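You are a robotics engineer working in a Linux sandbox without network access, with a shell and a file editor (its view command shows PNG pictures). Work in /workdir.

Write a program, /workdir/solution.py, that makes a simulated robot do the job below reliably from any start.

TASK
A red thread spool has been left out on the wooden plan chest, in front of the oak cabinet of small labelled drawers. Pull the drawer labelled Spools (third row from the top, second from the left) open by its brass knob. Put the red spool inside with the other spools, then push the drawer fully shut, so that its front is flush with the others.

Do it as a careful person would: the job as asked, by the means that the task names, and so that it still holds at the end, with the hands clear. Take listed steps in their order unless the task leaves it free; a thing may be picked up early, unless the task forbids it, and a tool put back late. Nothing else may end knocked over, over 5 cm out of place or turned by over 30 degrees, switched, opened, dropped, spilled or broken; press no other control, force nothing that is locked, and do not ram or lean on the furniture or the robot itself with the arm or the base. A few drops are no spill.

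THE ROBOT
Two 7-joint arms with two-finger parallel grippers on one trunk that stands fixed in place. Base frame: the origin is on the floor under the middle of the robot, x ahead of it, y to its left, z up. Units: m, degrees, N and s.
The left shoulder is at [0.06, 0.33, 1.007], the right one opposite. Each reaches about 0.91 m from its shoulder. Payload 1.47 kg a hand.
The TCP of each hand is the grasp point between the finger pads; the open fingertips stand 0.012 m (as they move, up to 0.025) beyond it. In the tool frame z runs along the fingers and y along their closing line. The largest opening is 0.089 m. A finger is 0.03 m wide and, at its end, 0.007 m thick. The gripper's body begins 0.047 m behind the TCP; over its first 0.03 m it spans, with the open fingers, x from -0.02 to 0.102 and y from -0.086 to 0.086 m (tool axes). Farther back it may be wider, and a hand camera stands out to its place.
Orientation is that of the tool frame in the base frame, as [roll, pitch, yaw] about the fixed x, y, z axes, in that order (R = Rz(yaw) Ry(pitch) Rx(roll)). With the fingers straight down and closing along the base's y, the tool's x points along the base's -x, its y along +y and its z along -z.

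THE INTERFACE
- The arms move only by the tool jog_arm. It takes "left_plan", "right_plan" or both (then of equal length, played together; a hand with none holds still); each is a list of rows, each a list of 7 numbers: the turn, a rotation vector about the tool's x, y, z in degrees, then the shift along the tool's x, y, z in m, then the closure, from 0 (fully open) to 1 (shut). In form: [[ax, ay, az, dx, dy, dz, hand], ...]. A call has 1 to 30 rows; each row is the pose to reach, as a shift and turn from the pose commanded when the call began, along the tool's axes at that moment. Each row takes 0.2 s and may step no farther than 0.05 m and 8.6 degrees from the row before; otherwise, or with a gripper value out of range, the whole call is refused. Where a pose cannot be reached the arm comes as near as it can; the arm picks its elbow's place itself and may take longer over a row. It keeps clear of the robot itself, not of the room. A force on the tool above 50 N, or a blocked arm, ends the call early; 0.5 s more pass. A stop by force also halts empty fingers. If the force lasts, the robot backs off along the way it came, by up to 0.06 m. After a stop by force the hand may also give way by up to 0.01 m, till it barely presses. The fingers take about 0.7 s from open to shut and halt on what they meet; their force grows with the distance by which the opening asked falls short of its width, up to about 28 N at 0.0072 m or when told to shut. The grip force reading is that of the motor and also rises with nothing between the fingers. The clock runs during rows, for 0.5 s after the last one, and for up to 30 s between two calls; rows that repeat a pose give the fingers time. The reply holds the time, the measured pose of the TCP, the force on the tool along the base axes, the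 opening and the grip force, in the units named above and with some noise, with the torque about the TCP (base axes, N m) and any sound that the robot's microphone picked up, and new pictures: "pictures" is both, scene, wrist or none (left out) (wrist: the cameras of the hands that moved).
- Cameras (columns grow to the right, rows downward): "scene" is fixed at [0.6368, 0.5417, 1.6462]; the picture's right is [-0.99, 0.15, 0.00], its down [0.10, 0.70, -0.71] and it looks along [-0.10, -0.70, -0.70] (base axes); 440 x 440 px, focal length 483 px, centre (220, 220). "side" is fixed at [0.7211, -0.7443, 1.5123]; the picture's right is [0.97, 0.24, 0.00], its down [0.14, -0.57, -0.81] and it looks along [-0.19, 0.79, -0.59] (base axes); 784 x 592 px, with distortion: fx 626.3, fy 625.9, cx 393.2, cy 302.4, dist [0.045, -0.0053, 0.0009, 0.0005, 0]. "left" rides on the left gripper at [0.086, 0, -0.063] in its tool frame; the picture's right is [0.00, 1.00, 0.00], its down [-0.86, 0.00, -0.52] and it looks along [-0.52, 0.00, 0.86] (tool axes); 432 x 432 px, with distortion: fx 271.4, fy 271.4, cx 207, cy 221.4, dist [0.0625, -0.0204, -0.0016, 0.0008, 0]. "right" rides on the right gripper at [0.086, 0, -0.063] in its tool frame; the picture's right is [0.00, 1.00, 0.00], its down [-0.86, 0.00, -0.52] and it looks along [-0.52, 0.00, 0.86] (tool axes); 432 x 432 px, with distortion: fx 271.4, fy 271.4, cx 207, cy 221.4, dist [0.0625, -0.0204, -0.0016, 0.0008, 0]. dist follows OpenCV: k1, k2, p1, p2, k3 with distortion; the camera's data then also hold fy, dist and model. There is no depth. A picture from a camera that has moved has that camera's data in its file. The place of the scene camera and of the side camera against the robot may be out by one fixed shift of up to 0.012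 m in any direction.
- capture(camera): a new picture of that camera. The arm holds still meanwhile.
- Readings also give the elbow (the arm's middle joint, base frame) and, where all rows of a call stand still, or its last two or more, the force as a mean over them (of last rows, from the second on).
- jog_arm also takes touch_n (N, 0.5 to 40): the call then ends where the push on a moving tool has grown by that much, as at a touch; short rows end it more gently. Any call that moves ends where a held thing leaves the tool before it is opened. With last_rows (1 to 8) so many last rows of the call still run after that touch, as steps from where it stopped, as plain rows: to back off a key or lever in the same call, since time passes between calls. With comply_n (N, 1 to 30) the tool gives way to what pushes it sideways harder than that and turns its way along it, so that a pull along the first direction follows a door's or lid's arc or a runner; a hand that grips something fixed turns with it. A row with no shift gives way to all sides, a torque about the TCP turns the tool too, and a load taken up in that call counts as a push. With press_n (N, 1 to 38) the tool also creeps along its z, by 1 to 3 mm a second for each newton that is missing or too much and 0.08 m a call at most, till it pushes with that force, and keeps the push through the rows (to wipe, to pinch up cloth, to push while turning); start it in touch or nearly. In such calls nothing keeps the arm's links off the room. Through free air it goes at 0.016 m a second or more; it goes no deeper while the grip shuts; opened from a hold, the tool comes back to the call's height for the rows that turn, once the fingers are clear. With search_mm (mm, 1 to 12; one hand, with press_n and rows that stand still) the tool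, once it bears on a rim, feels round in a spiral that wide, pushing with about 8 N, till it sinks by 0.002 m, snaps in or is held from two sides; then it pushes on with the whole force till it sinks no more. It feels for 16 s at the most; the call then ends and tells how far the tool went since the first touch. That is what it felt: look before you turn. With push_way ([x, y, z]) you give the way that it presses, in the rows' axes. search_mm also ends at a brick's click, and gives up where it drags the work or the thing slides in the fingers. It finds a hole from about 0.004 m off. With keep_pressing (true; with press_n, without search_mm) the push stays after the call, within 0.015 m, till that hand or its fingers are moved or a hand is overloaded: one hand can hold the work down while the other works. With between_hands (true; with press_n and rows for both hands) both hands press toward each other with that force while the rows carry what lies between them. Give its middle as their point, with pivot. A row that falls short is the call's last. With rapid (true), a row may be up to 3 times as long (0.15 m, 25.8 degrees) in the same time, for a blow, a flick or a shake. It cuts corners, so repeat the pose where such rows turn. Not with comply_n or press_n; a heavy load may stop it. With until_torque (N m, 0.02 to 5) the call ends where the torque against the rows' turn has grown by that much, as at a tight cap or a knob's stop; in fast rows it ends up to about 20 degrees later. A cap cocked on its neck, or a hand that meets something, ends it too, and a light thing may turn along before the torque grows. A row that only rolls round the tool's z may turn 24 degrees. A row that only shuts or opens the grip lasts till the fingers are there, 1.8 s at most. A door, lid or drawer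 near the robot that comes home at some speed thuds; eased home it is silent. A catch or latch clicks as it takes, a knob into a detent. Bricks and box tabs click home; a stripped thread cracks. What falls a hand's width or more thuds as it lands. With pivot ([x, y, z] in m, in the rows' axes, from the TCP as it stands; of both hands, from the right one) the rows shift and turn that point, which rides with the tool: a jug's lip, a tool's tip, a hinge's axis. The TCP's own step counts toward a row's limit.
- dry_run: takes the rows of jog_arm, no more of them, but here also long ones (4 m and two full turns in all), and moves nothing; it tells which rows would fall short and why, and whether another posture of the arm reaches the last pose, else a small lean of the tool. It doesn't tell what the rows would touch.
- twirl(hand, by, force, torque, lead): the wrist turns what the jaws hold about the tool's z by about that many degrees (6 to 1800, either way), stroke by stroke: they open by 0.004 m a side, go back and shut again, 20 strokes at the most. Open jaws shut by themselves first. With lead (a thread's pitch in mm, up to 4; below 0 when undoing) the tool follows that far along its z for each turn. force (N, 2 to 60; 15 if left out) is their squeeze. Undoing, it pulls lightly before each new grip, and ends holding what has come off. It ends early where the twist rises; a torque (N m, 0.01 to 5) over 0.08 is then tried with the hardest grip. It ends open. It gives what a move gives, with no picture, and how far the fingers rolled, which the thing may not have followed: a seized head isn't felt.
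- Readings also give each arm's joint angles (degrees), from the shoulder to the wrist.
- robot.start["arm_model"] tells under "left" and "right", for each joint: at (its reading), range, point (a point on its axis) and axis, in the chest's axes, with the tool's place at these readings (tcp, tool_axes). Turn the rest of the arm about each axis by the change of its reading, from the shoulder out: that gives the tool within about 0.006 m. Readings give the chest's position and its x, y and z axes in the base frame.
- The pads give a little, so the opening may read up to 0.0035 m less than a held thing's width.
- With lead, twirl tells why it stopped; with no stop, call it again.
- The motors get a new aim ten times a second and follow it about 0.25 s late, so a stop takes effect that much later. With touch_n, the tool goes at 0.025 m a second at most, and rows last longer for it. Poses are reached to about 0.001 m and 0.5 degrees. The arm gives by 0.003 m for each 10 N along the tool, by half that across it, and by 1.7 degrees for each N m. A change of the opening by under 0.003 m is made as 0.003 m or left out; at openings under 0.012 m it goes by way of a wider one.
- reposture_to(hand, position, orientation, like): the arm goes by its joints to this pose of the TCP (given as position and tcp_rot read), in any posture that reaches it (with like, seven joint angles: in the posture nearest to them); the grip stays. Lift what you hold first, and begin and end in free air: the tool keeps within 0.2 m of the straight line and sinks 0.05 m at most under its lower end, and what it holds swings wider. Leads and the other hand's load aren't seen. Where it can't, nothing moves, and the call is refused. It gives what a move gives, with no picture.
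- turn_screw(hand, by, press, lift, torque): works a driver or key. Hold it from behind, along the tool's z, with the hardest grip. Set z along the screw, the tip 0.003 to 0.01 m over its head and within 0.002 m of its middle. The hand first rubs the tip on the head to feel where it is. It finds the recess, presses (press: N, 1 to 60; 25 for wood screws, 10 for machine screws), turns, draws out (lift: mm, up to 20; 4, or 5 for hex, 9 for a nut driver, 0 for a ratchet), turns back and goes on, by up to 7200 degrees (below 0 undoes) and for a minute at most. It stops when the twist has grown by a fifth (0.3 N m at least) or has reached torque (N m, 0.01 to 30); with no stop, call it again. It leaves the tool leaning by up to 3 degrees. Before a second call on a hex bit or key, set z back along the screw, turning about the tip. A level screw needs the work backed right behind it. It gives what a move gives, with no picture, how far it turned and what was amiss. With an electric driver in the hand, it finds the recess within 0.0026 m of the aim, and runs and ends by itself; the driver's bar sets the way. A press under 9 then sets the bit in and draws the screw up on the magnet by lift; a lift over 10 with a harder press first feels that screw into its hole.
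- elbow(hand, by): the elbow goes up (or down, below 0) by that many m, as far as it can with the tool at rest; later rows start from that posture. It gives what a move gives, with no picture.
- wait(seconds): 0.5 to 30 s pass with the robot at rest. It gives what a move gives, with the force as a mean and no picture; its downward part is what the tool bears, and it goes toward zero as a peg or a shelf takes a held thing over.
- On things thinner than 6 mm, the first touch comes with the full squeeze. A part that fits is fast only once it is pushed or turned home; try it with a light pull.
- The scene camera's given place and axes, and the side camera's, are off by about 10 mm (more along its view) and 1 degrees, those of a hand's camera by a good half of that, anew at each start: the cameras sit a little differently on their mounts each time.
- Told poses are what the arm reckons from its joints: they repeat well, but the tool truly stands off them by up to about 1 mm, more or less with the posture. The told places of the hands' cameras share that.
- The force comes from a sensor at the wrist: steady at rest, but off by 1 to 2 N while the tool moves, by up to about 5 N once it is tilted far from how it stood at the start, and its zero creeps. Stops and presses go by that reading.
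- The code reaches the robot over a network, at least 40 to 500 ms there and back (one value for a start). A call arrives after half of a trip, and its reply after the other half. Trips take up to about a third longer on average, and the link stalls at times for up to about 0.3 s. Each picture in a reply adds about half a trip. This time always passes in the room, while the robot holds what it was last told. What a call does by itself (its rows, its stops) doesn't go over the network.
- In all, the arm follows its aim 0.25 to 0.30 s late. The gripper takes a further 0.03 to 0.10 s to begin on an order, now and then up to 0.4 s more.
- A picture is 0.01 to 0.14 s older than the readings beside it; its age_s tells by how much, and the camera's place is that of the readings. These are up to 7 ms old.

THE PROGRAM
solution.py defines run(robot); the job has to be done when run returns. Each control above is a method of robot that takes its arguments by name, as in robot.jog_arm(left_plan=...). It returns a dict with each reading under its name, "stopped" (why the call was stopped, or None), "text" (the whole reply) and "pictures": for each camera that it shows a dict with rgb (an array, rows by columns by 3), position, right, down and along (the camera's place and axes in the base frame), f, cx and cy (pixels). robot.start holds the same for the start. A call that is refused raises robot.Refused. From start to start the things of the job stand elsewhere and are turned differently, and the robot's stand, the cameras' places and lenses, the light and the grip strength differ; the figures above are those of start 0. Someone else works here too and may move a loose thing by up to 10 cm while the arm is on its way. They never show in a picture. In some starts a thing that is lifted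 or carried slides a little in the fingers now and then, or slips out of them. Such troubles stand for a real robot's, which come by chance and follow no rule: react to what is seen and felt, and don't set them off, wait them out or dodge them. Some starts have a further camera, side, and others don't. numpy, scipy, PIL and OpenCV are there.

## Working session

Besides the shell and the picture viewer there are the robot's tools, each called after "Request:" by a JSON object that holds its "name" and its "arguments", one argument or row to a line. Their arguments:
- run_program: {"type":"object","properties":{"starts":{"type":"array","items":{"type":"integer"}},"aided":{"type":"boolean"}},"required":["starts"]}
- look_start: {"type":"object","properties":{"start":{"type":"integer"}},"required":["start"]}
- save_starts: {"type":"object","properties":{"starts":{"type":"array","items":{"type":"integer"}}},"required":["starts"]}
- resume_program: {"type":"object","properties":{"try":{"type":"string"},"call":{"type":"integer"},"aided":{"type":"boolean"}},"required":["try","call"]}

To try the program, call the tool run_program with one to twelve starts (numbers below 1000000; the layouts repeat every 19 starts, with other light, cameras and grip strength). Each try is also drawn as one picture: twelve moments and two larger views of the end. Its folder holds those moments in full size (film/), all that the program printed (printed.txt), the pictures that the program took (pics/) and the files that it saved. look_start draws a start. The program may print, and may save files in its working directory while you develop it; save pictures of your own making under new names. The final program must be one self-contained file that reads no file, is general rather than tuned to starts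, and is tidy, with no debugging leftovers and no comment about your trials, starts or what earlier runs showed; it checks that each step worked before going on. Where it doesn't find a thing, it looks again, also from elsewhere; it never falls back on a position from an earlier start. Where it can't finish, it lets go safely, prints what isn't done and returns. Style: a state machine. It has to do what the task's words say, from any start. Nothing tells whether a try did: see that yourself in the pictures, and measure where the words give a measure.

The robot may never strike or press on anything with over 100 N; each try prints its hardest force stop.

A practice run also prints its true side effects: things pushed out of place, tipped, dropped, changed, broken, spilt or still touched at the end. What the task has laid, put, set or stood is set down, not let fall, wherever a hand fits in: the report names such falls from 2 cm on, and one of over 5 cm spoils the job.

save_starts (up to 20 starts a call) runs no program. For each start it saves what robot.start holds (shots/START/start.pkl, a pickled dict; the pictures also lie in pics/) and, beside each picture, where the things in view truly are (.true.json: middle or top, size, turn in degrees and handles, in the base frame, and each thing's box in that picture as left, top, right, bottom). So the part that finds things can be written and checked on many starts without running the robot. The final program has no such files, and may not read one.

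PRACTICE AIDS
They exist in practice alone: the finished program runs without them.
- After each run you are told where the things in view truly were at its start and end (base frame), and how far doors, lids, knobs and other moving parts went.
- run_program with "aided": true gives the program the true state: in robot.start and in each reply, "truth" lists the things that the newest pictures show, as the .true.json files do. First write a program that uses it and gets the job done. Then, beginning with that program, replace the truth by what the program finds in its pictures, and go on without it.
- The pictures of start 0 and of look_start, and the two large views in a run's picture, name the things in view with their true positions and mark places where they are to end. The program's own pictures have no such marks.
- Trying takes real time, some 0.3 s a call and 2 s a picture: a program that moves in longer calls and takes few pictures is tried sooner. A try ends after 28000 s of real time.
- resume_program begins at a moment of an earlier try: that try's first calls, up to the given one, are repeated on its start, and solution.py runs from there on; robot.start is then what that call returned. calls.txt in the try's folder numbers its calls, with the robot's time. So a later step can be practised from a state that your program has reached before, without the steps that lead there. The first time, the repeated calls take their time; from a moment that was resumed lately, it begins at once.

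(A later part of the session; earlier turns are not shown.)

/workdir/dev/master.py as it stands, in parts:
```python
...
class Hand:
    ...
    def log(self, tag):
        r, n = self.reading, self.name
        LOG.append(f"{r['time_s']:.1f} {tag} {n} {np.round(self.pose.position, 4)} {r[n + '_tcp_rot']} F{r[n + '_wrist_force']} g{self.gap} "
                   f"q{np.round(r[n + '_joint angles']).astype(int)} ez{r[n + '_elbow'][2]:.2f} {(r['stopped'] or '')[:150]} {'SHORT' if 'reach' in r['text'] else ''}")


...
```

Request:
{"name": "run_program", "arguments": {
  "starts": [300,301,302,303,304,305,306,307,308,309],
  "aided": true
}}

```text
start 300: the program ran to its end; ended at 578 s after 316 calls; force stops 0; side effects: none; picture: runs/011_start300/film.png
truly, at the start (base frame, m): spools drawer middle [0.933, 0.173, 0.897], slid to 0.0 (shut 0.0, open 0.21); thread spool middle [0.703, -0.15, 0.758], turned 0.0 degrees
truly, at the end (base frame, m): spools drawer middle [0.933, 0.173, 0.897], slid to 0.0 (shut 0.0, open 0.21); thread spool middle [0.92, 0.135, 0.888], turned -175.0 degrees; bunch of keys middle [0.643, 0.33, 0.743], turned 30.0 degrees; chalk drawer middle [0.933, 0.173, 1.012], slid to 0.0 (shut 0.0, open 0.21); slides drawer middle [0.933, 0.173, 1.127], slid to 0.0 (shut 0.0, open 0.21); stamps drawer middle [0.933, 0.327, 1.012], slid to 0.0 (shut 0.0, open 0.21); bulbs drawer middle [0.933, 0.018, 1.012], slid to 0.0 (shut 0.0, open 0.21); coins drawer middle [0.933, 0.327, 1.127], slid to 0.0 (shut 0.0, open 0.21); keys drawer middle [0.933, 0.018, 1.127], slid to 0.0 (shut 0.0, open 0.21); corks drawer middle [0.933, 0.327, 0.897], slid to 0.0 (shut 0.0, open 0.21); clips drawer middle [0.933, 0.018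, 0.897], slid to 0.0 (shut 0.0, open 0.21); pebbles drawer middle [0.933, 0.173, 0.782], slid to 0.0 (shut 0.0, open 0.21); bag with stamps middle [0.63, -0.42, 0.74], its own corners [[0.559, -0.489, 0.74], [0.708, -0.481, 0.74], [0.701, -0.351, 0.74], [0.552, -0.359, 0.74]], 100% lying open
truly, parts that move: spools drawer slides from 0 (shut) to 210 (open) mm: 0 at the start, 0 to 207.8 on the way, 0 at the end; chalk drawer slides from 0 (shut) to 210 (open) mm: 0 at the start, 0 to 0 on the way, 0 at the end; corks drawer slides from 0 (shut) to 210 (open) mm: 0 at the start, 0 to 0 on the way, 0 at the end; stamps drawer slides from 0 (shut) to 210 (open) mm: 0 at the start, 0 to 0 on the way, 0 at the end; clips drawer slides from 0 (shut) to 210 (open) mm: 0 at the start, 0 to 0 on the way, 0 at the end; bulbs drawer slides from 0 (shut) to 210 (open) mm: 0 at the start, 0 to 0 on the way, 0 at the end; pebbles drawer slides from 0 (shut) to 210 (open) mm: 0 at the start, 0 to 0 on the way, 0 at the end; slides drawer slides from 0 (shut) to 210 (open) mm: 0 at the start, 0 to 0 on the way, 0 at the end
r took [-0.122 -0.322 -0.185] up az 16 lean 25 (0.004, 0.03)
l took [-0.15  -0.199 -0.185] up az -30 lean 25 (0.004, 0.03)
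staged
No hand can take the spool where it is.
l took [-0.047  0.026 -0.185] up az -10 lean 55 (0.004, 0.03)
l took [-0.15  -0.224 -0.185] up az -32 lean 30 (0.004, 0.03)
carry: the left hand was stopped: stopped in row 7 (left hand): the held thing left the tool; the commanded pose is now the measur
No hand can take the spool where it is.
pick_up: the fingers did not get the spool
r took [-0.186  0.086 -0.189] LYING az 33 lean 30 (0.004, 0.03)
l took [-0.149 -0.223 -0.189] LYING az -33 lean 30 (0.004, 0.03)
Done: the red spool is in the Spools drawer, and the drawer is shut.

start 301: the program ran to its end; ended at 758 s after 437 calls; force stops 0; side effects: none; picture: runs/011_start301/film.png
truly, at the start (base frame, m): spools drawer middle [0.983, 0.123, 0.897], slid to 0.0 (shut 0.0, open 0.21); thread spool middle [0.723, -0.2, 0.758], turned 0.0 degrees
truly, at the end (base frame, m): spools drawer middle [0.983, 0.123, 0.897], slid to 0.0 (shut 0.0, open 0.21); thread spool middle [0.765, 0.192, 0.758], turned 25.0 degrees; bunch of keys middle [0.663, 0.28, 0.743], turned 30.0 degrees; corks drawer middle [0.983, 0.277, 0.897], slid to 0.0 (shut 0.0, open 0.21); tickets drawer middle [0.983, 0.277, 0.782], slid to 0.0 (shut 0.0, open 0.21); pebbles drawer middle [0.983, 0.123, 0.782], slid to 0.0 (shut 0.0, open 0.21); stamps drawer middle [0.983, 0.277, 1.012], slid to 0.0 (shut 0.0, open 0.21); chalk drawer middle [0.983, 0.123, 1.012], slid to 0.0 (shut 0.0, open 0.21); clips drawer middle [0.983, -0.032, 0.897], slid to 0.0 (shut 0.0, open 0.21); candles drawer middle [0.983, -0.032, 0.782], slid to 0.0 (shut 0.0, open 0.21); coins drawer middle [0.983, 0.277, 1.127], slid to 0.0 (shut 0.0, open 0.21); slides drawer middle [0.983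, 0.123, 1.127], slid to 0.0 (shut 0.0, open 0.21); top plan chest drawer middle [0.805, -0.11, 0.636], slid to 0.0 (shut 0.0, open 0.513); bulbs drawer middle [0.983, -0.032, 1.012], slid to 0.0 (shut 0.0, open 0.21)
truly, parts that move: spools drawer slides from 0 (shut) to 210 (open) mm: 0 at the start, 0 to 206.7 on the way, 0 at the end; chalk drawer slides from 0 (shut) to 210 (open) mm: 0 at the start, 0 to 0 on the way, 0 at the end; corks drawer slides from 0 (shut) to 210 (open) mm: 0 at the start, 0 to 0 on the way, 0 at the end; stamps drawer slides from 0 (shut) to 210 (open) mm: 0 at the start, 0 to 0 on the way, 0 at the end; clips drawer slides from 0 (shut) to 210 (open) mm: 0 at the start, 0 to 0 on the way, 0 at the end; bulbs drawer slides from 0 (shut) to 210 (open) mm: 0 at the start, 0 to 0 on the way, 0 at the end; pebbles drawer slides from 0 (shut) to 210 (open) mm: 0 at the start, 0 to 0 on the way, 0 at the end; slides drawer slides from 0 (shut) to 210 (open) mm: 0 at the start, 0 to 0 on the way, 0 at the end
r took [-0.117 -0.389 -0.185] up az 5 lean 25 (0.004, 0.03)
l took [-0.153 -0.199 -0.185] up az -32 lean 25 (0.004, 0.03)
staged
No hand can take the spool where it is.
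choose_grasp: it found no way there; nothing moved
Not done: the red spool was not seen to be in the Spools drawer.

start 302: the program ran to its end; ended at 876 s after 575 calls; force stops 0; side effects: none; picture: runs/011_start302/film.png
truly, at the start (base frame, m): spools drawer middle [0.933, 0.173, 0.897], slid to 0.0 (shut 0.0, open 0.21); thread spool middle [0.719, -0.15, 0.758], turned 0.0 degrees
truly, at the end (base frame, m): spools drawer middle [0.933, 0.173, 0.897], slid to -0.0 (shut 0.0, open 0.21); thread spool middle [0.811, -0.137, 0.753], turned -1.0 degrees; bunch of keys middle [0.659, 0.33, 0.743], turned 30.0 degrees; chalk drawer middle [0.933, 0.173, 1.012], slid to 0.0 (shut 0.0, open 0.21); slides drawer middle [0.933, 0.173, 1.127], slid to 0.0 (shut 0.0, open 0.21); stamps drawer middle [0.933, 0.327, 1.012], slid to 0.0 (shut 0.0, open 0.21); bulbs drawer middle [0.933, 0.018, 1.012], slid to 0.0 (shut 0.0, open 0.21); coins drawer middle [0.933, 0.327, 1.127], slid to 0.0 (shut 0.0, open 0.21); keys drawer middle [0.933, 0.018, 1.127], slid to 0.0 (shut 0.0, open 0.21); corks drawer middle [0.933, 0.327, 0.897], slid to 0.0 (shut 0.0, open 0.21); clips drawer middle [0.933, 0.018, 0.897], slid to 0.0 (shut 0.0, open 0.21); pebbles drawer middle [0.933, 0.173, 0.782], slid to 0.0 (shut 0.0, open 0.21); bag with stamps middle [0.63, -0.42, 0.74], its own corners [[0.559, -0.489, 0.74], [0.708, -0.481, 0.74], [0.701, -0.351, 0.74], [0.552, -0.359, 0.74]], 100% lying open
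truly, parts that move: spools drawer slides from 0 (shut) to 210 (open) mm: 0 at the start, 0 to 206.4 on the way, -0 at the end; chalk drawer slides from 0 (shut) to 210 (open) mm: 0 at the start, 0 to 0 on the way, 0 at the end; bulbs drawer slides from 0 (shut) to 210 (open) mm: 0 at the start, 0 to 0 on the way, 0 at the end; clips drawer slides from 0 (shut) to 210 (open) mm: 0 at the start, 0 to 0 on the way, 0 at the end; stamps drawer slides from 0 (shut) to 210 (open) mm: 0 at the start, 0 to 0 on the way, 0 at the end; corks drawer slides from 0 (shut) to 210 (open) mm: 0 at the start, 0 to 0 on the way, 0 at the end; slides drawer slides from 0 (shut) to 210 (open) mm: 0 at the start, 0 to 0 on the way, 0 at the end; pebbles drawer slides from 0 (shut) to 210 (open) mm: 0 at the start, 0 to 0 on the way, 0 at the end
r took [-0.104 -0.324 -0.185] up az 15 lean 25 (0.004, 0.03)
calibrate: the fingers did not get the spool
r took [-0.149 -0.236 -0.189] LYING az 69 lean 25 (0.004, 0.03)
r took [-0.19  -0.28  -0.189] LYING az -3 lean 62 (-0.007, 0.012)
staged
Not done: the red spool was not seen to be in the Spools drawer.

start 303: the program crashed; ended at 81 s after 52 calls; force stops 0; side effects: none; picture: runs/011_start303/film.png
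truly, at the start (base frame, m): spools drawer middle [0.933, 0.173, 0.897], slid to 0.0 (shut 0.0, open 0.21); thread spool middle [0.719, -0.15, 0.758], turned 0.0 degrees
truly, at the end (base frame, m): spools drawer middle [0.933, 0.173, 0.897], slid to 0.0 (shut 0.0, open 0.21); thread spool middle [0.651, -0.075, 0.753], turned 4.0 degrees; bag with stamps middle [0.63, -0.42, 0.74], its own corners [[0.559, -0.489, 0.74], [0.708, -0.481, 0.74], [0.701, -0.351, 0.74], [0.552, -0.359, 0.74]], 100% lying open
truly, parts that move: spools drawer slides from 0 (shut) to 210 (open) mm: 0 at the start, 0 to 0 on the way, 0 at the end; chalk drawer slides from 0 (shut) to 210 (open) mm: 0 at the start, 0 to 0 on the way, 0 at the end; corks drawer slides from 0 (shut) to 210 (open) mm: 0 at the start, 0 to 0 on the way, 0 at the end; clips drawer slides from 0 (shut) to 210 (open) mm: 0 at the start, 0 to 0 on the way, 0 at the end; stamps drawer slides from 0 (shut) to 210 (open) mm: 0 at the start, 0 to 0 on the way, 0 at the end; bulbs drawer slides from 0 (shut) to 210 (open) mm: 0 at the start, 0 to 0 on the way, 0 at the end; pebbles drawer slides from 0 (shut) to 210 (open) mm: 0 at the start, 0 to 0 on the way, 0 at the end; slides drawer slides from 0 (shut) to 210 (open) mm: 0 at the start, 0 to 0 on the way, 0 at the end
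r took [-0.109 -0.321 -0.185] up az 15 lean 25 (0.004, 0.03)
calibrate: it found no way there; nothing moved
Traceback (most recent call last):
  File "solution.py", line 1204, in run
    J(robot).run()
    ~~~~~~~~~~~~^^
  File "solution.py", line 801, in run
    state = state()
  File "solution.py", line 1173, in calibrate
    self.relocate(R, (-0.17, -0.25), 85, lay=True)
    ~~~~~~~~~~~~~^^^^^^^^^^^^^^^^^^^^^^^^^^^^^^^^^
  File "solution.py", line 1153, in relocate
    grasp = self.fetch(hand, leans, fits, width, spot)
  File "solution.py", line 1148, in fetch
    grasp = [g for g in table_grasps(hand, self.spool, 0, leans, fits, 24) if g.width == width][0]
            ~~~~~~~~~~~~~~~~~~~~~~~~~~~~~~~~~~~~~~~~~~~~~~~~~~~~~~~~~~~~~~~~~~~~~~~~~~~~~~~~~~~^^^
IndexError: list index out of range

start 304: the program ran to its end; ended at 353 s after 385 calls; force stops 0; side effects: none; picture: runs/011_start304/film.png
truly, at the start (base frame, m): spools drawer middle [0.933, 0.073, 0.897], slid to 0.0 (shut 0.0, open 0.21); thread spool middle [0.694, -0.25, 0.758], turned 0.0 degrees
truly, at the end (base frame, m): spools drawer middle [0.726, 0.073, 0.897], slid to 0.2072 (shut 0.0, open 0.21); thread spool middle [0.762, -0.268, 0.758], turned 39.0 degrees; spools drawer box top [0.723, 0.073, 0.875], turned -90.0 degrees; bag with stamps middle [0.63, -0.52, 0.74], its own corners [[0.559, -0.589, 0.74], [0.708, -0.581, 0.74], [0.701, -0.451, 0.74], [0.552, -0.459, 0.74]], 100% lying open; thread spool middle [0.666, 0.03, 0.893], turned 62.0 degrees; thread spool middle [0.67, 0.114, 0.893], turned -127.0 degrees
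truly, parts that move: spools drawer slides from 0 (shut) to 210 (open) mm: 0 at the start, 0 to 207.2 on the way, 207.2 at the end; chalk drawer slides from 0 (shut) to 210 (open) mm: 0 at the start, 0 to 0 on the way, 0 at the end; clips drawer slides from 0 (shut) to 210 (open) mm: 0 at the start, 0 to 0 on the way, 0 at the end; bulbs drawer slides from 0 (shut) to 210 (open) mm: 0 at the start, 0 to 0 on the way, 0 at the end; corks drawer slides from 0 (shut) to 210 (open) mm: 0 at the start, 0 to 0 on the way, 0 at the end; stamps drawer slides from 0 (shut) to 210 (open) mm: 0 at the start, 0 to 0 on the way, 0 at the end; pebbles drawer slides from 0 (shut) to 210 (open) mm: 0 at the start, 0 to 0 on the way, 0 at the end; slides drawer slides from 0 (shut) to 210 (open) mm: 0 at the start, 0 to 0 on the way, 0 at the end
h its aim
while getting clear: the right hand does not reach its aim
search_table: the right hand does not reach its aim
while getting clear: the right hand does not reach its aim
search_table: the right hand does not reach its aim
while getting clear: the right hand does not reach its aim
search_table: the right hand does not reach its aim
while getting clear: the right hand does not reach its aim
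search_table: the right hand does not reach its aim
while getting clear: the right hand does not reach its aim
search_table: the right hand does not reach its aim
while getting clear: the right hand does not reach its aim
search_table: the right hand does not reach its aim
while getting clear: the right hand does not reach its aim
search_table: the right hand does not reach its aim
while getting clear: the right hand does not reach its aim
search_table: the right hand does not reach its aim
while getting clear: the right hand does not reach its aim
search_table: the right hand does not reach its aim
while getting clear: the right hand does not reach its aim
shut_drawer: the right hand does not reach its aim
while getting clear: the right hand does not reach its aim
shut_drawer: the right hand does not reach its aim
while getting clear: the right hand does not reach its aim
shut_drawer: the right hand does not reach its aim
while getting clear: the right hand does not reach its aim
shut_drawer: the right hand does not reach its aim
while getting clear: the right hand does not reach its aim
shut_drawer: the right hand does not reach its aim
while getting clear: the right hand does not reach its aim
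shut_drawer: the right hand does not reach its aim
while getting clear: the right hand does not reach its aim
shut_drawer: the right hand does not reach its aim
while getting clear: the right hand does not reach its aim
shut_drawer: the right hand does not reach its aim
while getting clear: the right hand does not reach its aim
shut_drawer: the right hand does not reach its aim
while getting clear: the right hand does not reach its aim
shut_drawer: the right hand does not reach its aim
while getting clear: the right hand does not reach its aim
shut_drawer: the right hand does not reach its aim
while getting clear: the right hand does not reach its aim
shut_drawer: the right hand does not reach its aim
while getting clear: the right hand does not reach its aim
Not done: the red spool was not seen to be in the Spools drawer.
Not done: the Spools drawer is not fully shut.

start 305: the program ran to its end; ended at 241 s after 125 calls; force stops 0; side effects: spool was dropped, not set down; thread spool was let fall 8 cm into its place; picture: runs/011_start305/film.png
truly, at the start (base frame, m): spools drawer middle [0.983, 0.123, 0.897], slid to 0.0 (shut 0.0, open 0.21); thread spool middle [0.766, -0.2, 0.758], turned 0.0 degrees
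truly, at the end (base frame, m): spools drawer middle [0.983, 0.123, 0.897], slid to -0.0 (shut 0.0, open 0.21); thread spool middle [1.091, 0.116, 0.893], turned -38.0 degrees; bunch of keys middle [0.706, 0.28, 0.743], turned 30.0 degrees; chalk drawer middle [0.983, 0.123, 1.012], slid to 0.0 (shut 0.0, open 0.21); slides drawer middle [0.983, 0.123, 1.127], slid to 0.0 (shut 0.0, open 0.21); bulbs drawer middle [0.983, -0.032, 1.012], slid to 0.0 (shut 0.0, open 0.21); stamps drawer middle [0.983, 0.277, 1.012], slid to 0.0 (shut 0.0, open 0.21); keys drawer middle [0.983, -0.032, 1.127], slid to 0.0 (shut 0.0, open 0.21); coins drawer middle [0.983, 0.277, 1.127], slid to 0.0 (shut 0.0, open 0.21); clips drawer middle [0.983, -0.032, 0.897], slid to 0.0 (shut 0.0, open 0.21); corks drawer middle [0.983, 0.277, 0.897], slid to 0.0 (shut 0.0, open 0.21); pebbles drawer middle [0.983, 0.123, 0.782], slid to 0.0 (shut 0.0, open 0.21)
truly, parts that move: spools drawer slides from 0 (shut) to 210 (open) mm: 0 at the start, 0 to 206.4 on the way, -0 at the end; chalk drawer slides from 0 (shut) to 210 (open) mm: 0 at the start, 0 to 0 on the way, 0 at the end; corks drawer slides from 0 (shut) to 210 (open) mm: 0 at the start, 0 to 0 on the way, 0 at the end; clips drawer slides from 0 (shut) to 210 (open) mm: 0 at the start, 0 to 0 on the way, 0 at the end; stamps drawer slides from 0 (shut) to 210 (open) mm: 0 at the start, 0 to 0 on the way, 0 at the end; bulbs drawer slides from 0 (shut) to 210 (open) mm: 0 at the start, 0 to 0 on the way, 0 at the end; pebbles drawer slides from 0 (shut) to 210 (open) mm: 0 at the start, 0 to 0 on the way, 0 at the end; slides drawer slides from 0 (shut) to 210 (open) mm: 0 at the start, 0 to 0 on the way, 0 at the end
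staged
r took [-0.109 -0.321 -0.185] up az 11 lean 25 (0.004, 0.03)
l took [-0.149 -0.226 -0.185] up az -33 lean 30 (0.004, 0.03)
carry: the spool has slipped out of the fingers
The red spool is not to be seen on the table.
The red spool is not to be seen on the table.
Not done: the red spool was not seen to be in the Spools drawer.

start 306: the program ran to its end; ended at 139 s after 79 calls; force stops 0; side effects: spool tipped; spool was dropped, not set down; thread spool was let fall 8 cm into its place; picture: runs/011_start306/film.png
truly, at the start (base frame, m): spools drawer middle [0.933, 0.123, 0.897], slid to 0.0 (shut 0.0, open 0.21); thread spool middle [0.673, -0.2, 0.758], turned 0.0 degrees
truly, at the end (base frame, m): spools drawer middle [0.933, 0.123, 0.897], slid to -0.0 (shut 0.0, open 0.21); thread spool middle [0.938, 0.091, 0.893], turned -15.0 degrees; bunch of keys middle [0.613, 0.28, 0.743], turned 30.0 degrees; chalk drawer middle [0.933, 0.123, 1.012], slid to 0.0 (shut 0.0, open 0.21); slides drawer middle [0.933, 0.123, 1.127], slid to 0.0 (shut 0.0, open 0.21); stamps drawer middle [0.933, 0.277, 1.012], slid to 0.0 (shut 0.0, open 0.21); bulbs drawer middle [0.933, -0.032, 1.012], slid to 0.0 (shut 0.0, open 0.21); coins drawer middle [0.933, 0.277, 1.127], slid to 0.0 (shut 0.0, open 0.21); keys drawer middle [0.933, -0.032, 1.127], slid to 0.0 (shut 0.0, open 0.21); corks drawer middle [0.933, 0.277, 0.897], slid to 0.0 (shut 0.0, open 0.21); clips drawer middle [0.933, -0.032, 0.897], slid to 0.0 (shut 0.0, open 0.21); pebbles drawer middle [0.933, 0.123, 0.782], slid to 0.0 (shut 0.0, open 0.21); bag with stamps middle [0.63, -0.47, 0.74], its own corners [[0.559, -0.539, 0.74], [0.708, -0.531, 0.74],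 [0.701, -0.401, 0.74], [0.552, -0.409, 0.74]], 100% lying open
truly, parts that move: spools drawer slides from 0 (shut) to 210 (open) mm: 0 at the start, 0 to 205.8 on the way, -0 at the end; chalk drawer slides from 0 (shut) to 210 (open) mm: 0 at the start, 0 to 0 on the way, 0 at the end; corks drawer slides from 0 (shut) to 210 (open) mm: 0 at the start, 0 to 0 on the way, 0 at the end; clips drawer slides from 0 (shut) to 210 (open) mm: 0 at the start, 0 to 0 on the way, 0 at the end; stamps drawer slides from 0 (shut) to 210 (open) mm: 0 at the start, 0 to 0 on the way, 0 at the end; bulbs drawer slides from 0 (shut) to 210 (open) mm: 0 at the start, 0 to 0 on the way, 0 at the end; pebbles drawer slides from 0 (shut) to 210 (open) mm: 0 at the start, 0 to 0 on the way, 0 at the end; slides drawer slides from 0 (shut) to 210 (open) mm: 0 at the start, 0 to 0 on the way, 0 at the end
staged
l took [-0.196 -0.251 -0.185] up az -39 lean 30 (0.004, 0.03)
carry: the spool has slipped out of the fingers
Done: the red spool is in the Spools drawer, and the drawer is shut.

start 307: the program ran to its end; ended at 221 s after 110 calls; force stops 0; side effects: spool was dropped, not set down; thread spool was let fall 5 cm into its place; picture: runs/011_start307/film.png
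truly, at the start (base frame, m): spools drawer middle [0.933, 0.123, 0.897], slid to 0.0 (shut 0.0, open 0.21); thread spool middle [0.739, -0.2, 0.758], turned 0.0 degrees
truly, at the end (base frame, m): spools drawer middle [0.933, 0.123, 0.897], slid to -0.0 (shut 0.0, open 0.21); thread spool middle [0.92, 0.097, 0.893], turned -26.0 degrees; bunch of keys middle [0.679, 0.28, 0.743], turned 30.0 degrees; chalk drawer middle [0.933, 0.123, 1.012], slid to 0.0 (shut 0.0, open 0.21); slides drawer middle [0.933, 0.123, 1.127], slid to 0.0 (shut 0.0, open 0.21); stamps drawer middle [0.933, 0.277, 1.012], slid to 0.0 (shut 0.0, open 0.21); bulbs drawer middle [0.933, -0.032, 1.012], slid to 0.0 (shut 0.0, open 0.21); coins drawer middle [0.933, 0.277, 1.127], slid to 0.0 (shut 0.0, open 0.21); keys drawer middle [0.933, -0.032, 1.127], slid to 0.0 (shut 0.0, open 0.21); corks drawer middle [0.933, 0.277, 0.897], slid to 0.0 (shut 0.0, open 0.21); clips drawer middle [0.933, -0.032, 0.897], slid to 0.0 (shut 0.0, open 0.21); pebbles drawer middle [0.933, 0.123, 0.782], slid to 0.0 (shut 0.0, open 0.21)
truly, parts that move: spools drawer slides from 0 (shut) to 210 (open) mm: 0 at the start, 0 to 206.2 on the way, -0 at the end; chalk drawer slides from 0 (shut) to 210 (open) mm: 0 at the start, 0 to 0 on the way, 0 at the end; clips drawer slides from 0 (shut) to 210 (open) mm: 0 at the start, 0 to 0 on the way, 0 at the end; corks drawer slides from 0 (shut) to 210 (open) mm: 0 at the start, 0 to 0 on the way, 0 at the end; bulbs drawer slides from 0 (shut) to 210 (open) mm: 0 at the start, 0 to 0 on the way, 0 at the end; stamps drawer slides from 0 (shut) to 210 (open) mm: 0 at the start, 0 to 0 on the way, 0 at the end; pebbles drawer slides from 0 (shut) to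 210 (open) mm: 0 at the start, 0 to 0 on the way, 0 at the end; slides drawer slides from 0 (shut) to 210 (open) mm: 0 at the start, 0 to 0 on the way, 0 at the end
staged
r took [-0.087 -0.325 -0.185] up az 11 lean 35 (0.004, 0.03)
l took [-0.147 -0.222 -0.185] up az -25 lean 30 (0.004, 0.03)
carry: the spool has slipped out of the fingers
l took [-0.111 -0.016 -0.05 ] up az -90 lean 30 (0.004, 0.006)
Done: the red spool is in the Spools drawer, and the drawer is shut.

start 308: the program ran to its end; ended at 392 s after 183 calls; force stops 0; side effects: none; picture: runs/011_start308/film.png
truly, at the start (base frame, m): spools drawer middle [0.983, 0.123, 0.897], slid to 0.0 (shut 0.0, open 0.21); thread spool middle [0.785, -0.2, 0.758], turned 0.0 degrees
truly, at the end (base frame, m): spools drawer middle [0.983, 0.123, 0.897], slid to -0.0 (shut 0.0, open 0.21); thread spool middle [0.973, 0.088, 0.888], turned -170.0 degrees; bunch of keys middle [0.725, 0.28, 0.743], turned 30.0 degrees; chalk drawer middle [0.983, 0.123, 1.012], slid to 0.0 (shut 0.0, open 0.21); slides drawer middle [0.983, 0.123, 1.127], slid to 0.0 (shut 0.0, open 0.21); bulbs drawer middle [0.983, -0.032, 1.012], slid to 0.0 (shut 0.0, open 0.21); stamps drawer middle [0.983, 0.277, 1.012], slid to 0.0 (shut 0.0, open 0.21); keys drawer middle [0.983, -0.032, 1.127], slid to 0.0 (shut 0.0, open 0.21); coins drawer middle [0.983, 0.277, 1.127], slid to 0.0 (shut 0.0, open 0.21); clips drawer middle [0.983, -0.032, 0.897], slid to 0.0 (shut 0.0, open 0.21); corks drawer middle [0.983, 0.277, 0.897], slid to 0.0 (shut 0.0, open 0.21); pebbles drawer middle [0.983, 0.123, 0.782], slid to 0.0 (shut 0.0, open 0.21)
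truly, parts that move: spools drawer slides from 0 (shut) to 210 (open) mm: 0 at the start, 0 to 206.4 on the way, -0 at the end; chalk drawer slides from 0 (shut) to 210 (open) mm: 0 at the start, 0 to 0 on the way, 0 at the end; corks drawer slides from 0 (shut) to 210 (open) mm: 0 at the start, 0 to 0 on the way, 0 at the end; stamps drawer slides from 0 (shut) to 210 (open) mm: 0 at the start, 0 to 0 on the way, 0 at the end; clips drawer slides from 0 (shut) to 210 (open) mm: 0 at the start, 0 to 0 on the way, 0 at the end; bulbs drawer slides from 0 (shut) to 210 (open) mm: 0 at the start, 0 to 0 on the way, 0 at the end; pebbles drawer slides from 0 (shut) to 210 (open) mm: 0 at the start, 0 to 0 on the way, 0 at the end; slides drawer slides from 0 (shut) to 210 (open) mm: 0 at the start, 0 to 0 on the way, 0 at the end
staged
r took [-0.09  -0.322 -0.185] up az 10 lean 30 (0.004, 0.03)
l took [-0.15  -0.224 -0.185] up az -33 lean 30 (0.004, 0.03)
carry: the spool has slipped out of the fingers
r took [-0.023 -0.259 -0.189] LYING az 6 lean 55 (0.004, 0.012)
l took [-0.145 -0.224 -0.189] LYING az 6 lean 30 (0.004, 0.03)
carry: something is in the way under the spool
l took [-0.124 -0.19  -0.189] LYING az 6 lean 30 (0.004, 0.03)
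Done: the red spool is in the Spools drawer, and the drawer is shut.

start 309: the program ran to its end; ended at 264 s after 149 calls; force stops 0; side effects: none; picture: runs/011_start309/film.png
truly, at the start (base frame, m): spools drawer middle [0.933, 0.073, 0.897], slid to 0.0 (shut 0.0, open 0.21); thread spool middle [0.715, -0.25, 0.758], turned 0.0 degrees
truly, at the end (base frame, m): spools drawer middle [0.933, 0.073, 0.897], slid to 0.0 (shut 0.0, open 0.21); thread spool middle [0.919, 0.039, 0.893], turned -24.0 degrees; bunch of keys middle [0.655, 0.23, 0.743], turned 30.0 degrees; chalk drawer middle [0.933, 0.073, 1.012], slid to 0.0 (shut 0.0, open 0.21); slides drawer middle [0.933, 0.073, 1.127], slid to 0.0 (shut 0.0, open 0.21); bulbs drawer middle [0.933, -0.082, 1.012], slid to 0.0 (shut 0.0, open 0.21); stamps drawer middle [0.933, 0.228, 1.012], slid to 0.0 (shut 0.0, open 0.21); keys drawer middle [0.933, -0.082, 1.127], slid to 0.0 (shut 0.0, open 0.21); coins drawer middle [0.933, 0.228, 1.127], slid to 0.0 (shut 0.0, open 0.21); clips drawer middle [0.933, -0.082, 0.897], slid to 0.0 (shut 0.0, open 0.21); corks drawer middle [0.933, 0.228, 0.897], slid to 0.0 (shut 0.0, open 0.21); pebbles drawer middle [0.933, 0.073, 0.782], slid to 0.0 (shut 0.0, open 0.21)
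truly, parts that move: spools drawer slides from 0 (shut) to 210 (open) mm: 0 at the start, 0 to 207.5 on the way, 0 at the end; chalk drawer slides from 0 (shut) to 210 (open) mm: 0 at the start, 0 to 0 on the way, 0 at the end; corks drawer slides from 0 (shut) to 210 (open) mm: 0 at the start, 0 to 0 on the way, 0 at the end; stamps drawer slides from 0 (shut) to 210 (open) mm: 0 at the start, 0 to 0 on the way, 0 at the end; pebbles drawer slides from 0 (shut) to 210 (open) mm: 0 at the start, 0 to 0 on the way, 0 at the end; clips drawer slides from 0 (shut) to 210 (open) mm: 0 at the start, 0 to 0 on the way, 0 at the end; bulbs drawer slides from 0 (shut) to 210 (open) mm: 0 at the start, 0 to 0 on the way, 0 at the end; slides drawer slides from 0 (shut) to 210 (open) mm: 0 at the start, 0 to 0 on the way, 0 at the end
staged
r took [-0.109 -0.323 -0.185] up az 7 lean 25 (0.004, 0.03)
l took [-0.149 -0.224 -0.185] up az -18 lean 30 (0.004, 0.03)
carry: the spool has slipped out of the fingers
r took [-0.073 -0.314 -0.185] up az 7 lean 55 (0.004, 0.03)
l took [-0.149 -0.225 -0.185] up az -18 lean 30 (0.004, 0.03)
Done: the red spool is in the Spools drawer, and the drawer is shut.
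```

```bash
cd /workdir; cat > dev/lg.sh <<'E'
#!/bin/bash
# lg.sh run from to [width]
awk -v a=$2 -v b=$3 '!/^#/{t=$1+0} t>=a && t<=b' runs/$1/log.txt | sed -E 's/ \[-?1[0-9]{2}\.[0-9], / [/; s/Spool\(centre=array//; s/, axis=array//; s/Grasp\(spool=//; s/F\[[^]]*\] //; s/([0-9]\.[0-9]{3})[0-9]+/\1/g; s/ +/ /g; s/\[\(0.*\)\]//' | cut -c1-${4:-130}
E
chmod +x dev/lg.sh; dev/lg.sh 011_start304 55 105 | grep -v truth; head -3 runs/011_start304/printed.txt
```

```text
55.6 jog left [-0.425 0.309 0.173] [-25.2, 0.1] g0.088 q[ -3 -46 -5 139 -1 62 -7] ez1.25 
57.7 jog right [-0.309 -0.328 0.100] [-37.1, 8.8] g0.088 q[ 4 -27 5 146 6 24 -4] ez1.29 
# seen ([-0.129, -0.316, -0.185 ])([0., 0., 1.])) 0.946
# choose_grasp
# pick_up
# ([-0.129, -0.316, -0.185 ])([0., 0., 1.])), azimuth=7.532, lean=25, width=0.028, fit=Fit(depth=0.004, play=0.03)) 0.039
60.1 jog right [-0.286 -0.338 0.1 ] [-25.1, 7.5] g0.088 q[ 1 -17 6 131 3 41 -2] ez1.30 
61.7 grip right [-0.286 -0.338 0.1 ] [-25.2, 7.5] g0.058 q[ 1 -17 6 131 3 41 -2] ez1.30 
63.7 jog right [-0.236 -0.331 -0.075 ] [-24.8, 7.5] g0.058 q[ 1 8 6 136 -3 12 2] ez1.29 
# seen ([-0.129, -0.317, -0.185 ])([0., 0., 1.])) 0.940
65.5 jog right [-0.154 -0.321 -0.124] [-24.8, 7.5] g0.058 q[ 3 27 4 117 -6 11 4] ez1.24 
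# seen ([-0.068, -0.333, -0.185 ])([0., 0., 1.])) 0.933
# choose_grasp
68.4 jog right [-0.173 -0.323 -0.083] [-24.8, 7.5] g0.058 q[ 2 19 5 122 -5 15 4] ez1.27 
69.8 jog right [-0.255 -0.333 -0.035] [-24.9, 7.5] g0.058 q[ 0 0 7 138 0 18 0] ez1.30 
71.6 jog right [-0.306 -0.340 0.100] [-24.8, 7.5] g0.058 q[ 1 -21 6 134 3 42 -3] ez1.30 
# pick_up
# ([-0.068, -0.333, -0.185 ])([0., 0., 1.])), azimuth=5.522, lean=55, width=0.028, fit=Fit(depth=0.004, play=0.03)) 0.036
74.6 rep right [-0.274 -0.353 0.099 ] [-80.1, 4.5] g0.058 q[105 -55 -79 158 26 -72 -63] ez1.19 
75.6 jog right [-0.275 -0.353 0.101] [-79.7, 6.5] g0.058 q[105 -54 -78 158 28 -71 -63] ez1.19 
77.8 jog right [-0.224 -0.348 -0.113] [-55.2, 5.3] g0.058 q[ 128 -63 -109 141 30 -63 -68] ez1.13 
# seen ([-0.063, -0.335, -0.185 ])([0., 0., 1.])) 0.960
# choose_grasp
80.5 jog right [-0.261 -0.352 -0.088] [-55.2, 5.3] g0.058 q[ 122 -58 -103 150 34 -65 -66] ez1.15 
82.1 jog right [-0.365 -0.361 -0.056] [-55.2, 5.2] g0.058 q[107 -56 -87 170 40 -72 -62] ez1.18 
84.0 jog right [-0.399 -0.364 0.049] [-71.8, 5.3] g0.058 q[103 -76 -66 177 43 -90 -76] ez1.10 SHORT
84.8 jog right [-0.398 -0.364 0.049] [-71.7, 5.3] g0.058 q[103 -76 -67 177 43 -90 -76] ez1.10 SHORT
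# the right hand does not reach its aim
85.6 jog right [-0.398 -0.364 0.049] [-71.7, 5.3] g0.058 q[103 -76 -67 177 43 -90 -76] ez1.10 SHORT
86.4 jog right [-0.398 -0.364 0.049] [-71.7, 5.3] g0.058 q[103 -76 -67 177 43 -90 -76] ez1.10 SHORT
87.2 jog right [-0.398 -0.364 0.049] [-71.7, 5.3] g0.058 q[103 -76 -67 177 43 -90 -76] ez1.10 SHORT
88.0 jog right [-0.398 -0.364 0.049] [-71.7, 5.3] g0.058 q[103 -76 -67 177 43 -90 -76] ez1.10 SHORT
# search_table
88.8 jog right [-0.398 -0.364 0.049] [-71.7, 5.3] g0.058 q[103 -76 -67 177 43 -90 -76] ez1.10 SHORT
89.7 jog right [-0.398 -0.364 0.049] [-71.7, 5.3] g0.058 q[103 -76 -67 177 43 -90 -76] ez1.10 SHORT
90.5 jog right [-0.398 -0.364 0.049] [-71.7, 5.3] g0.058 q[103 -76 -67 177 43 -90 -76] ez1.10 SHORT
91.3 jog right [-0.398 -0.364 0.049] [-71.7, 5.3] g0.058 q[103 -76 -67 177 43 -90 -76] ez1.10 SHORT
# the right hand does not reach its aim
92.1 jog right [-0.398 -0.364 0.049] [-71.7, 5.3] g0.058 q[103 -76 -67 177 43 -90 -76] ez1.10 SHORT
92.9 jog right [-0.398 -0.364 0.049] [-71.7, 5.3] g0.058 q[103 -76 -67 177 43 -90 -76] ez1.10 SHORT
93.7 jog right [-0.398 -0.364 0.049] [-71.7, 5.3] g0.058 q[103 -76 -67 177 43 -90 -76] ez1.10 SHORT
94.5 jog right [-0.398 -0.364 0.049] [-71.7, 5.3] g0.058 q[103 -76 -67 177 43 -90 -76] ez1.10 SHORT
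# search_table
95.3 jog right [-0.398 -0.364 0.049] [-71.7, 5.3] g0.058 q[103 -76 -67 177 43 -90 -76] ez1.10 SHORT
96.1 jog right [-0.398 -0.364 0.049] [-71.7, 5.3] g0.058 q[103 -76 -67 177 43 -90 -76] ez1.10 SHORT
96.9 jog right [-0.398 -0.364 0.049] [-71.7, 5.3] g0.058 q[103 -76 -67 177 43 -90 -76] ez1.10 SHORT
97.7 jog right [-0.398 -0.364 0.049] [-71.7, 5.3] g0.058 q[103 -76 -67 177 43 -90 -76] ez1.10 SHORT
# the right hand does not reach its aim
98.5 jog right [-0.398 -0.364 0.049] [-71.7, 5.3] g0.058 q[103 -76 -67 177 43 -90 -76] ez1.10 SHORT
99.3 jog right [-0.398 -0.364 0.049] [-71.7, 5.3] g0.058 q[103 -76 -67 177 43 -90 -76] ez1.10 SHORT
100.2 jog right [-0.398 -0.364 0.049] [-71.7, 5.3] g0.058 q[103 -76 -67 177 43 -90 -76] ez1.10 SHORT
101.0 jog right [-0.398 -0.364 0.049] [-71.7, 5.3] g0.058 q[103 -76 -67 177 43 -90 -76] ez1.10 SHORT
# search_table
101.8 jog right [-0.398 -0.364 0.049] [-71.7, 5.3] g0.058 q[103 -76 -67 177 43 -90 -76] ez1.10 SHORT
102.6 jog right [-0.398 -0.364 0.049] [-71.7, 5.3] g0.058 q[103 -76 -67 177 43 -90 -76] ez1.10 SHORT
103.4 jog right [-0.398 -0.364 0.049] [-71.7, 5.3] g0.058 q[103 -76 -67 177 43 -90 -76] ez1.10 SHORT
104.2 jog right [-0.398 -0.364 0.049] [-71.7, 5.3] g0.058 q[103 -76 -67 177 43 -90 -76] ez1.10 SHORT
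# the right hand does not reach its aim
105.0 jog right [-0.398 -0.364 0.049] [-71.7, 5.3] g0.058 q[103 -76 -67 177 43 -90 -76] ez1.10 SHORT
staged
choose_grasp: the right hand does not reach its aim
while getting clear: the right hand does not reach its aim
```

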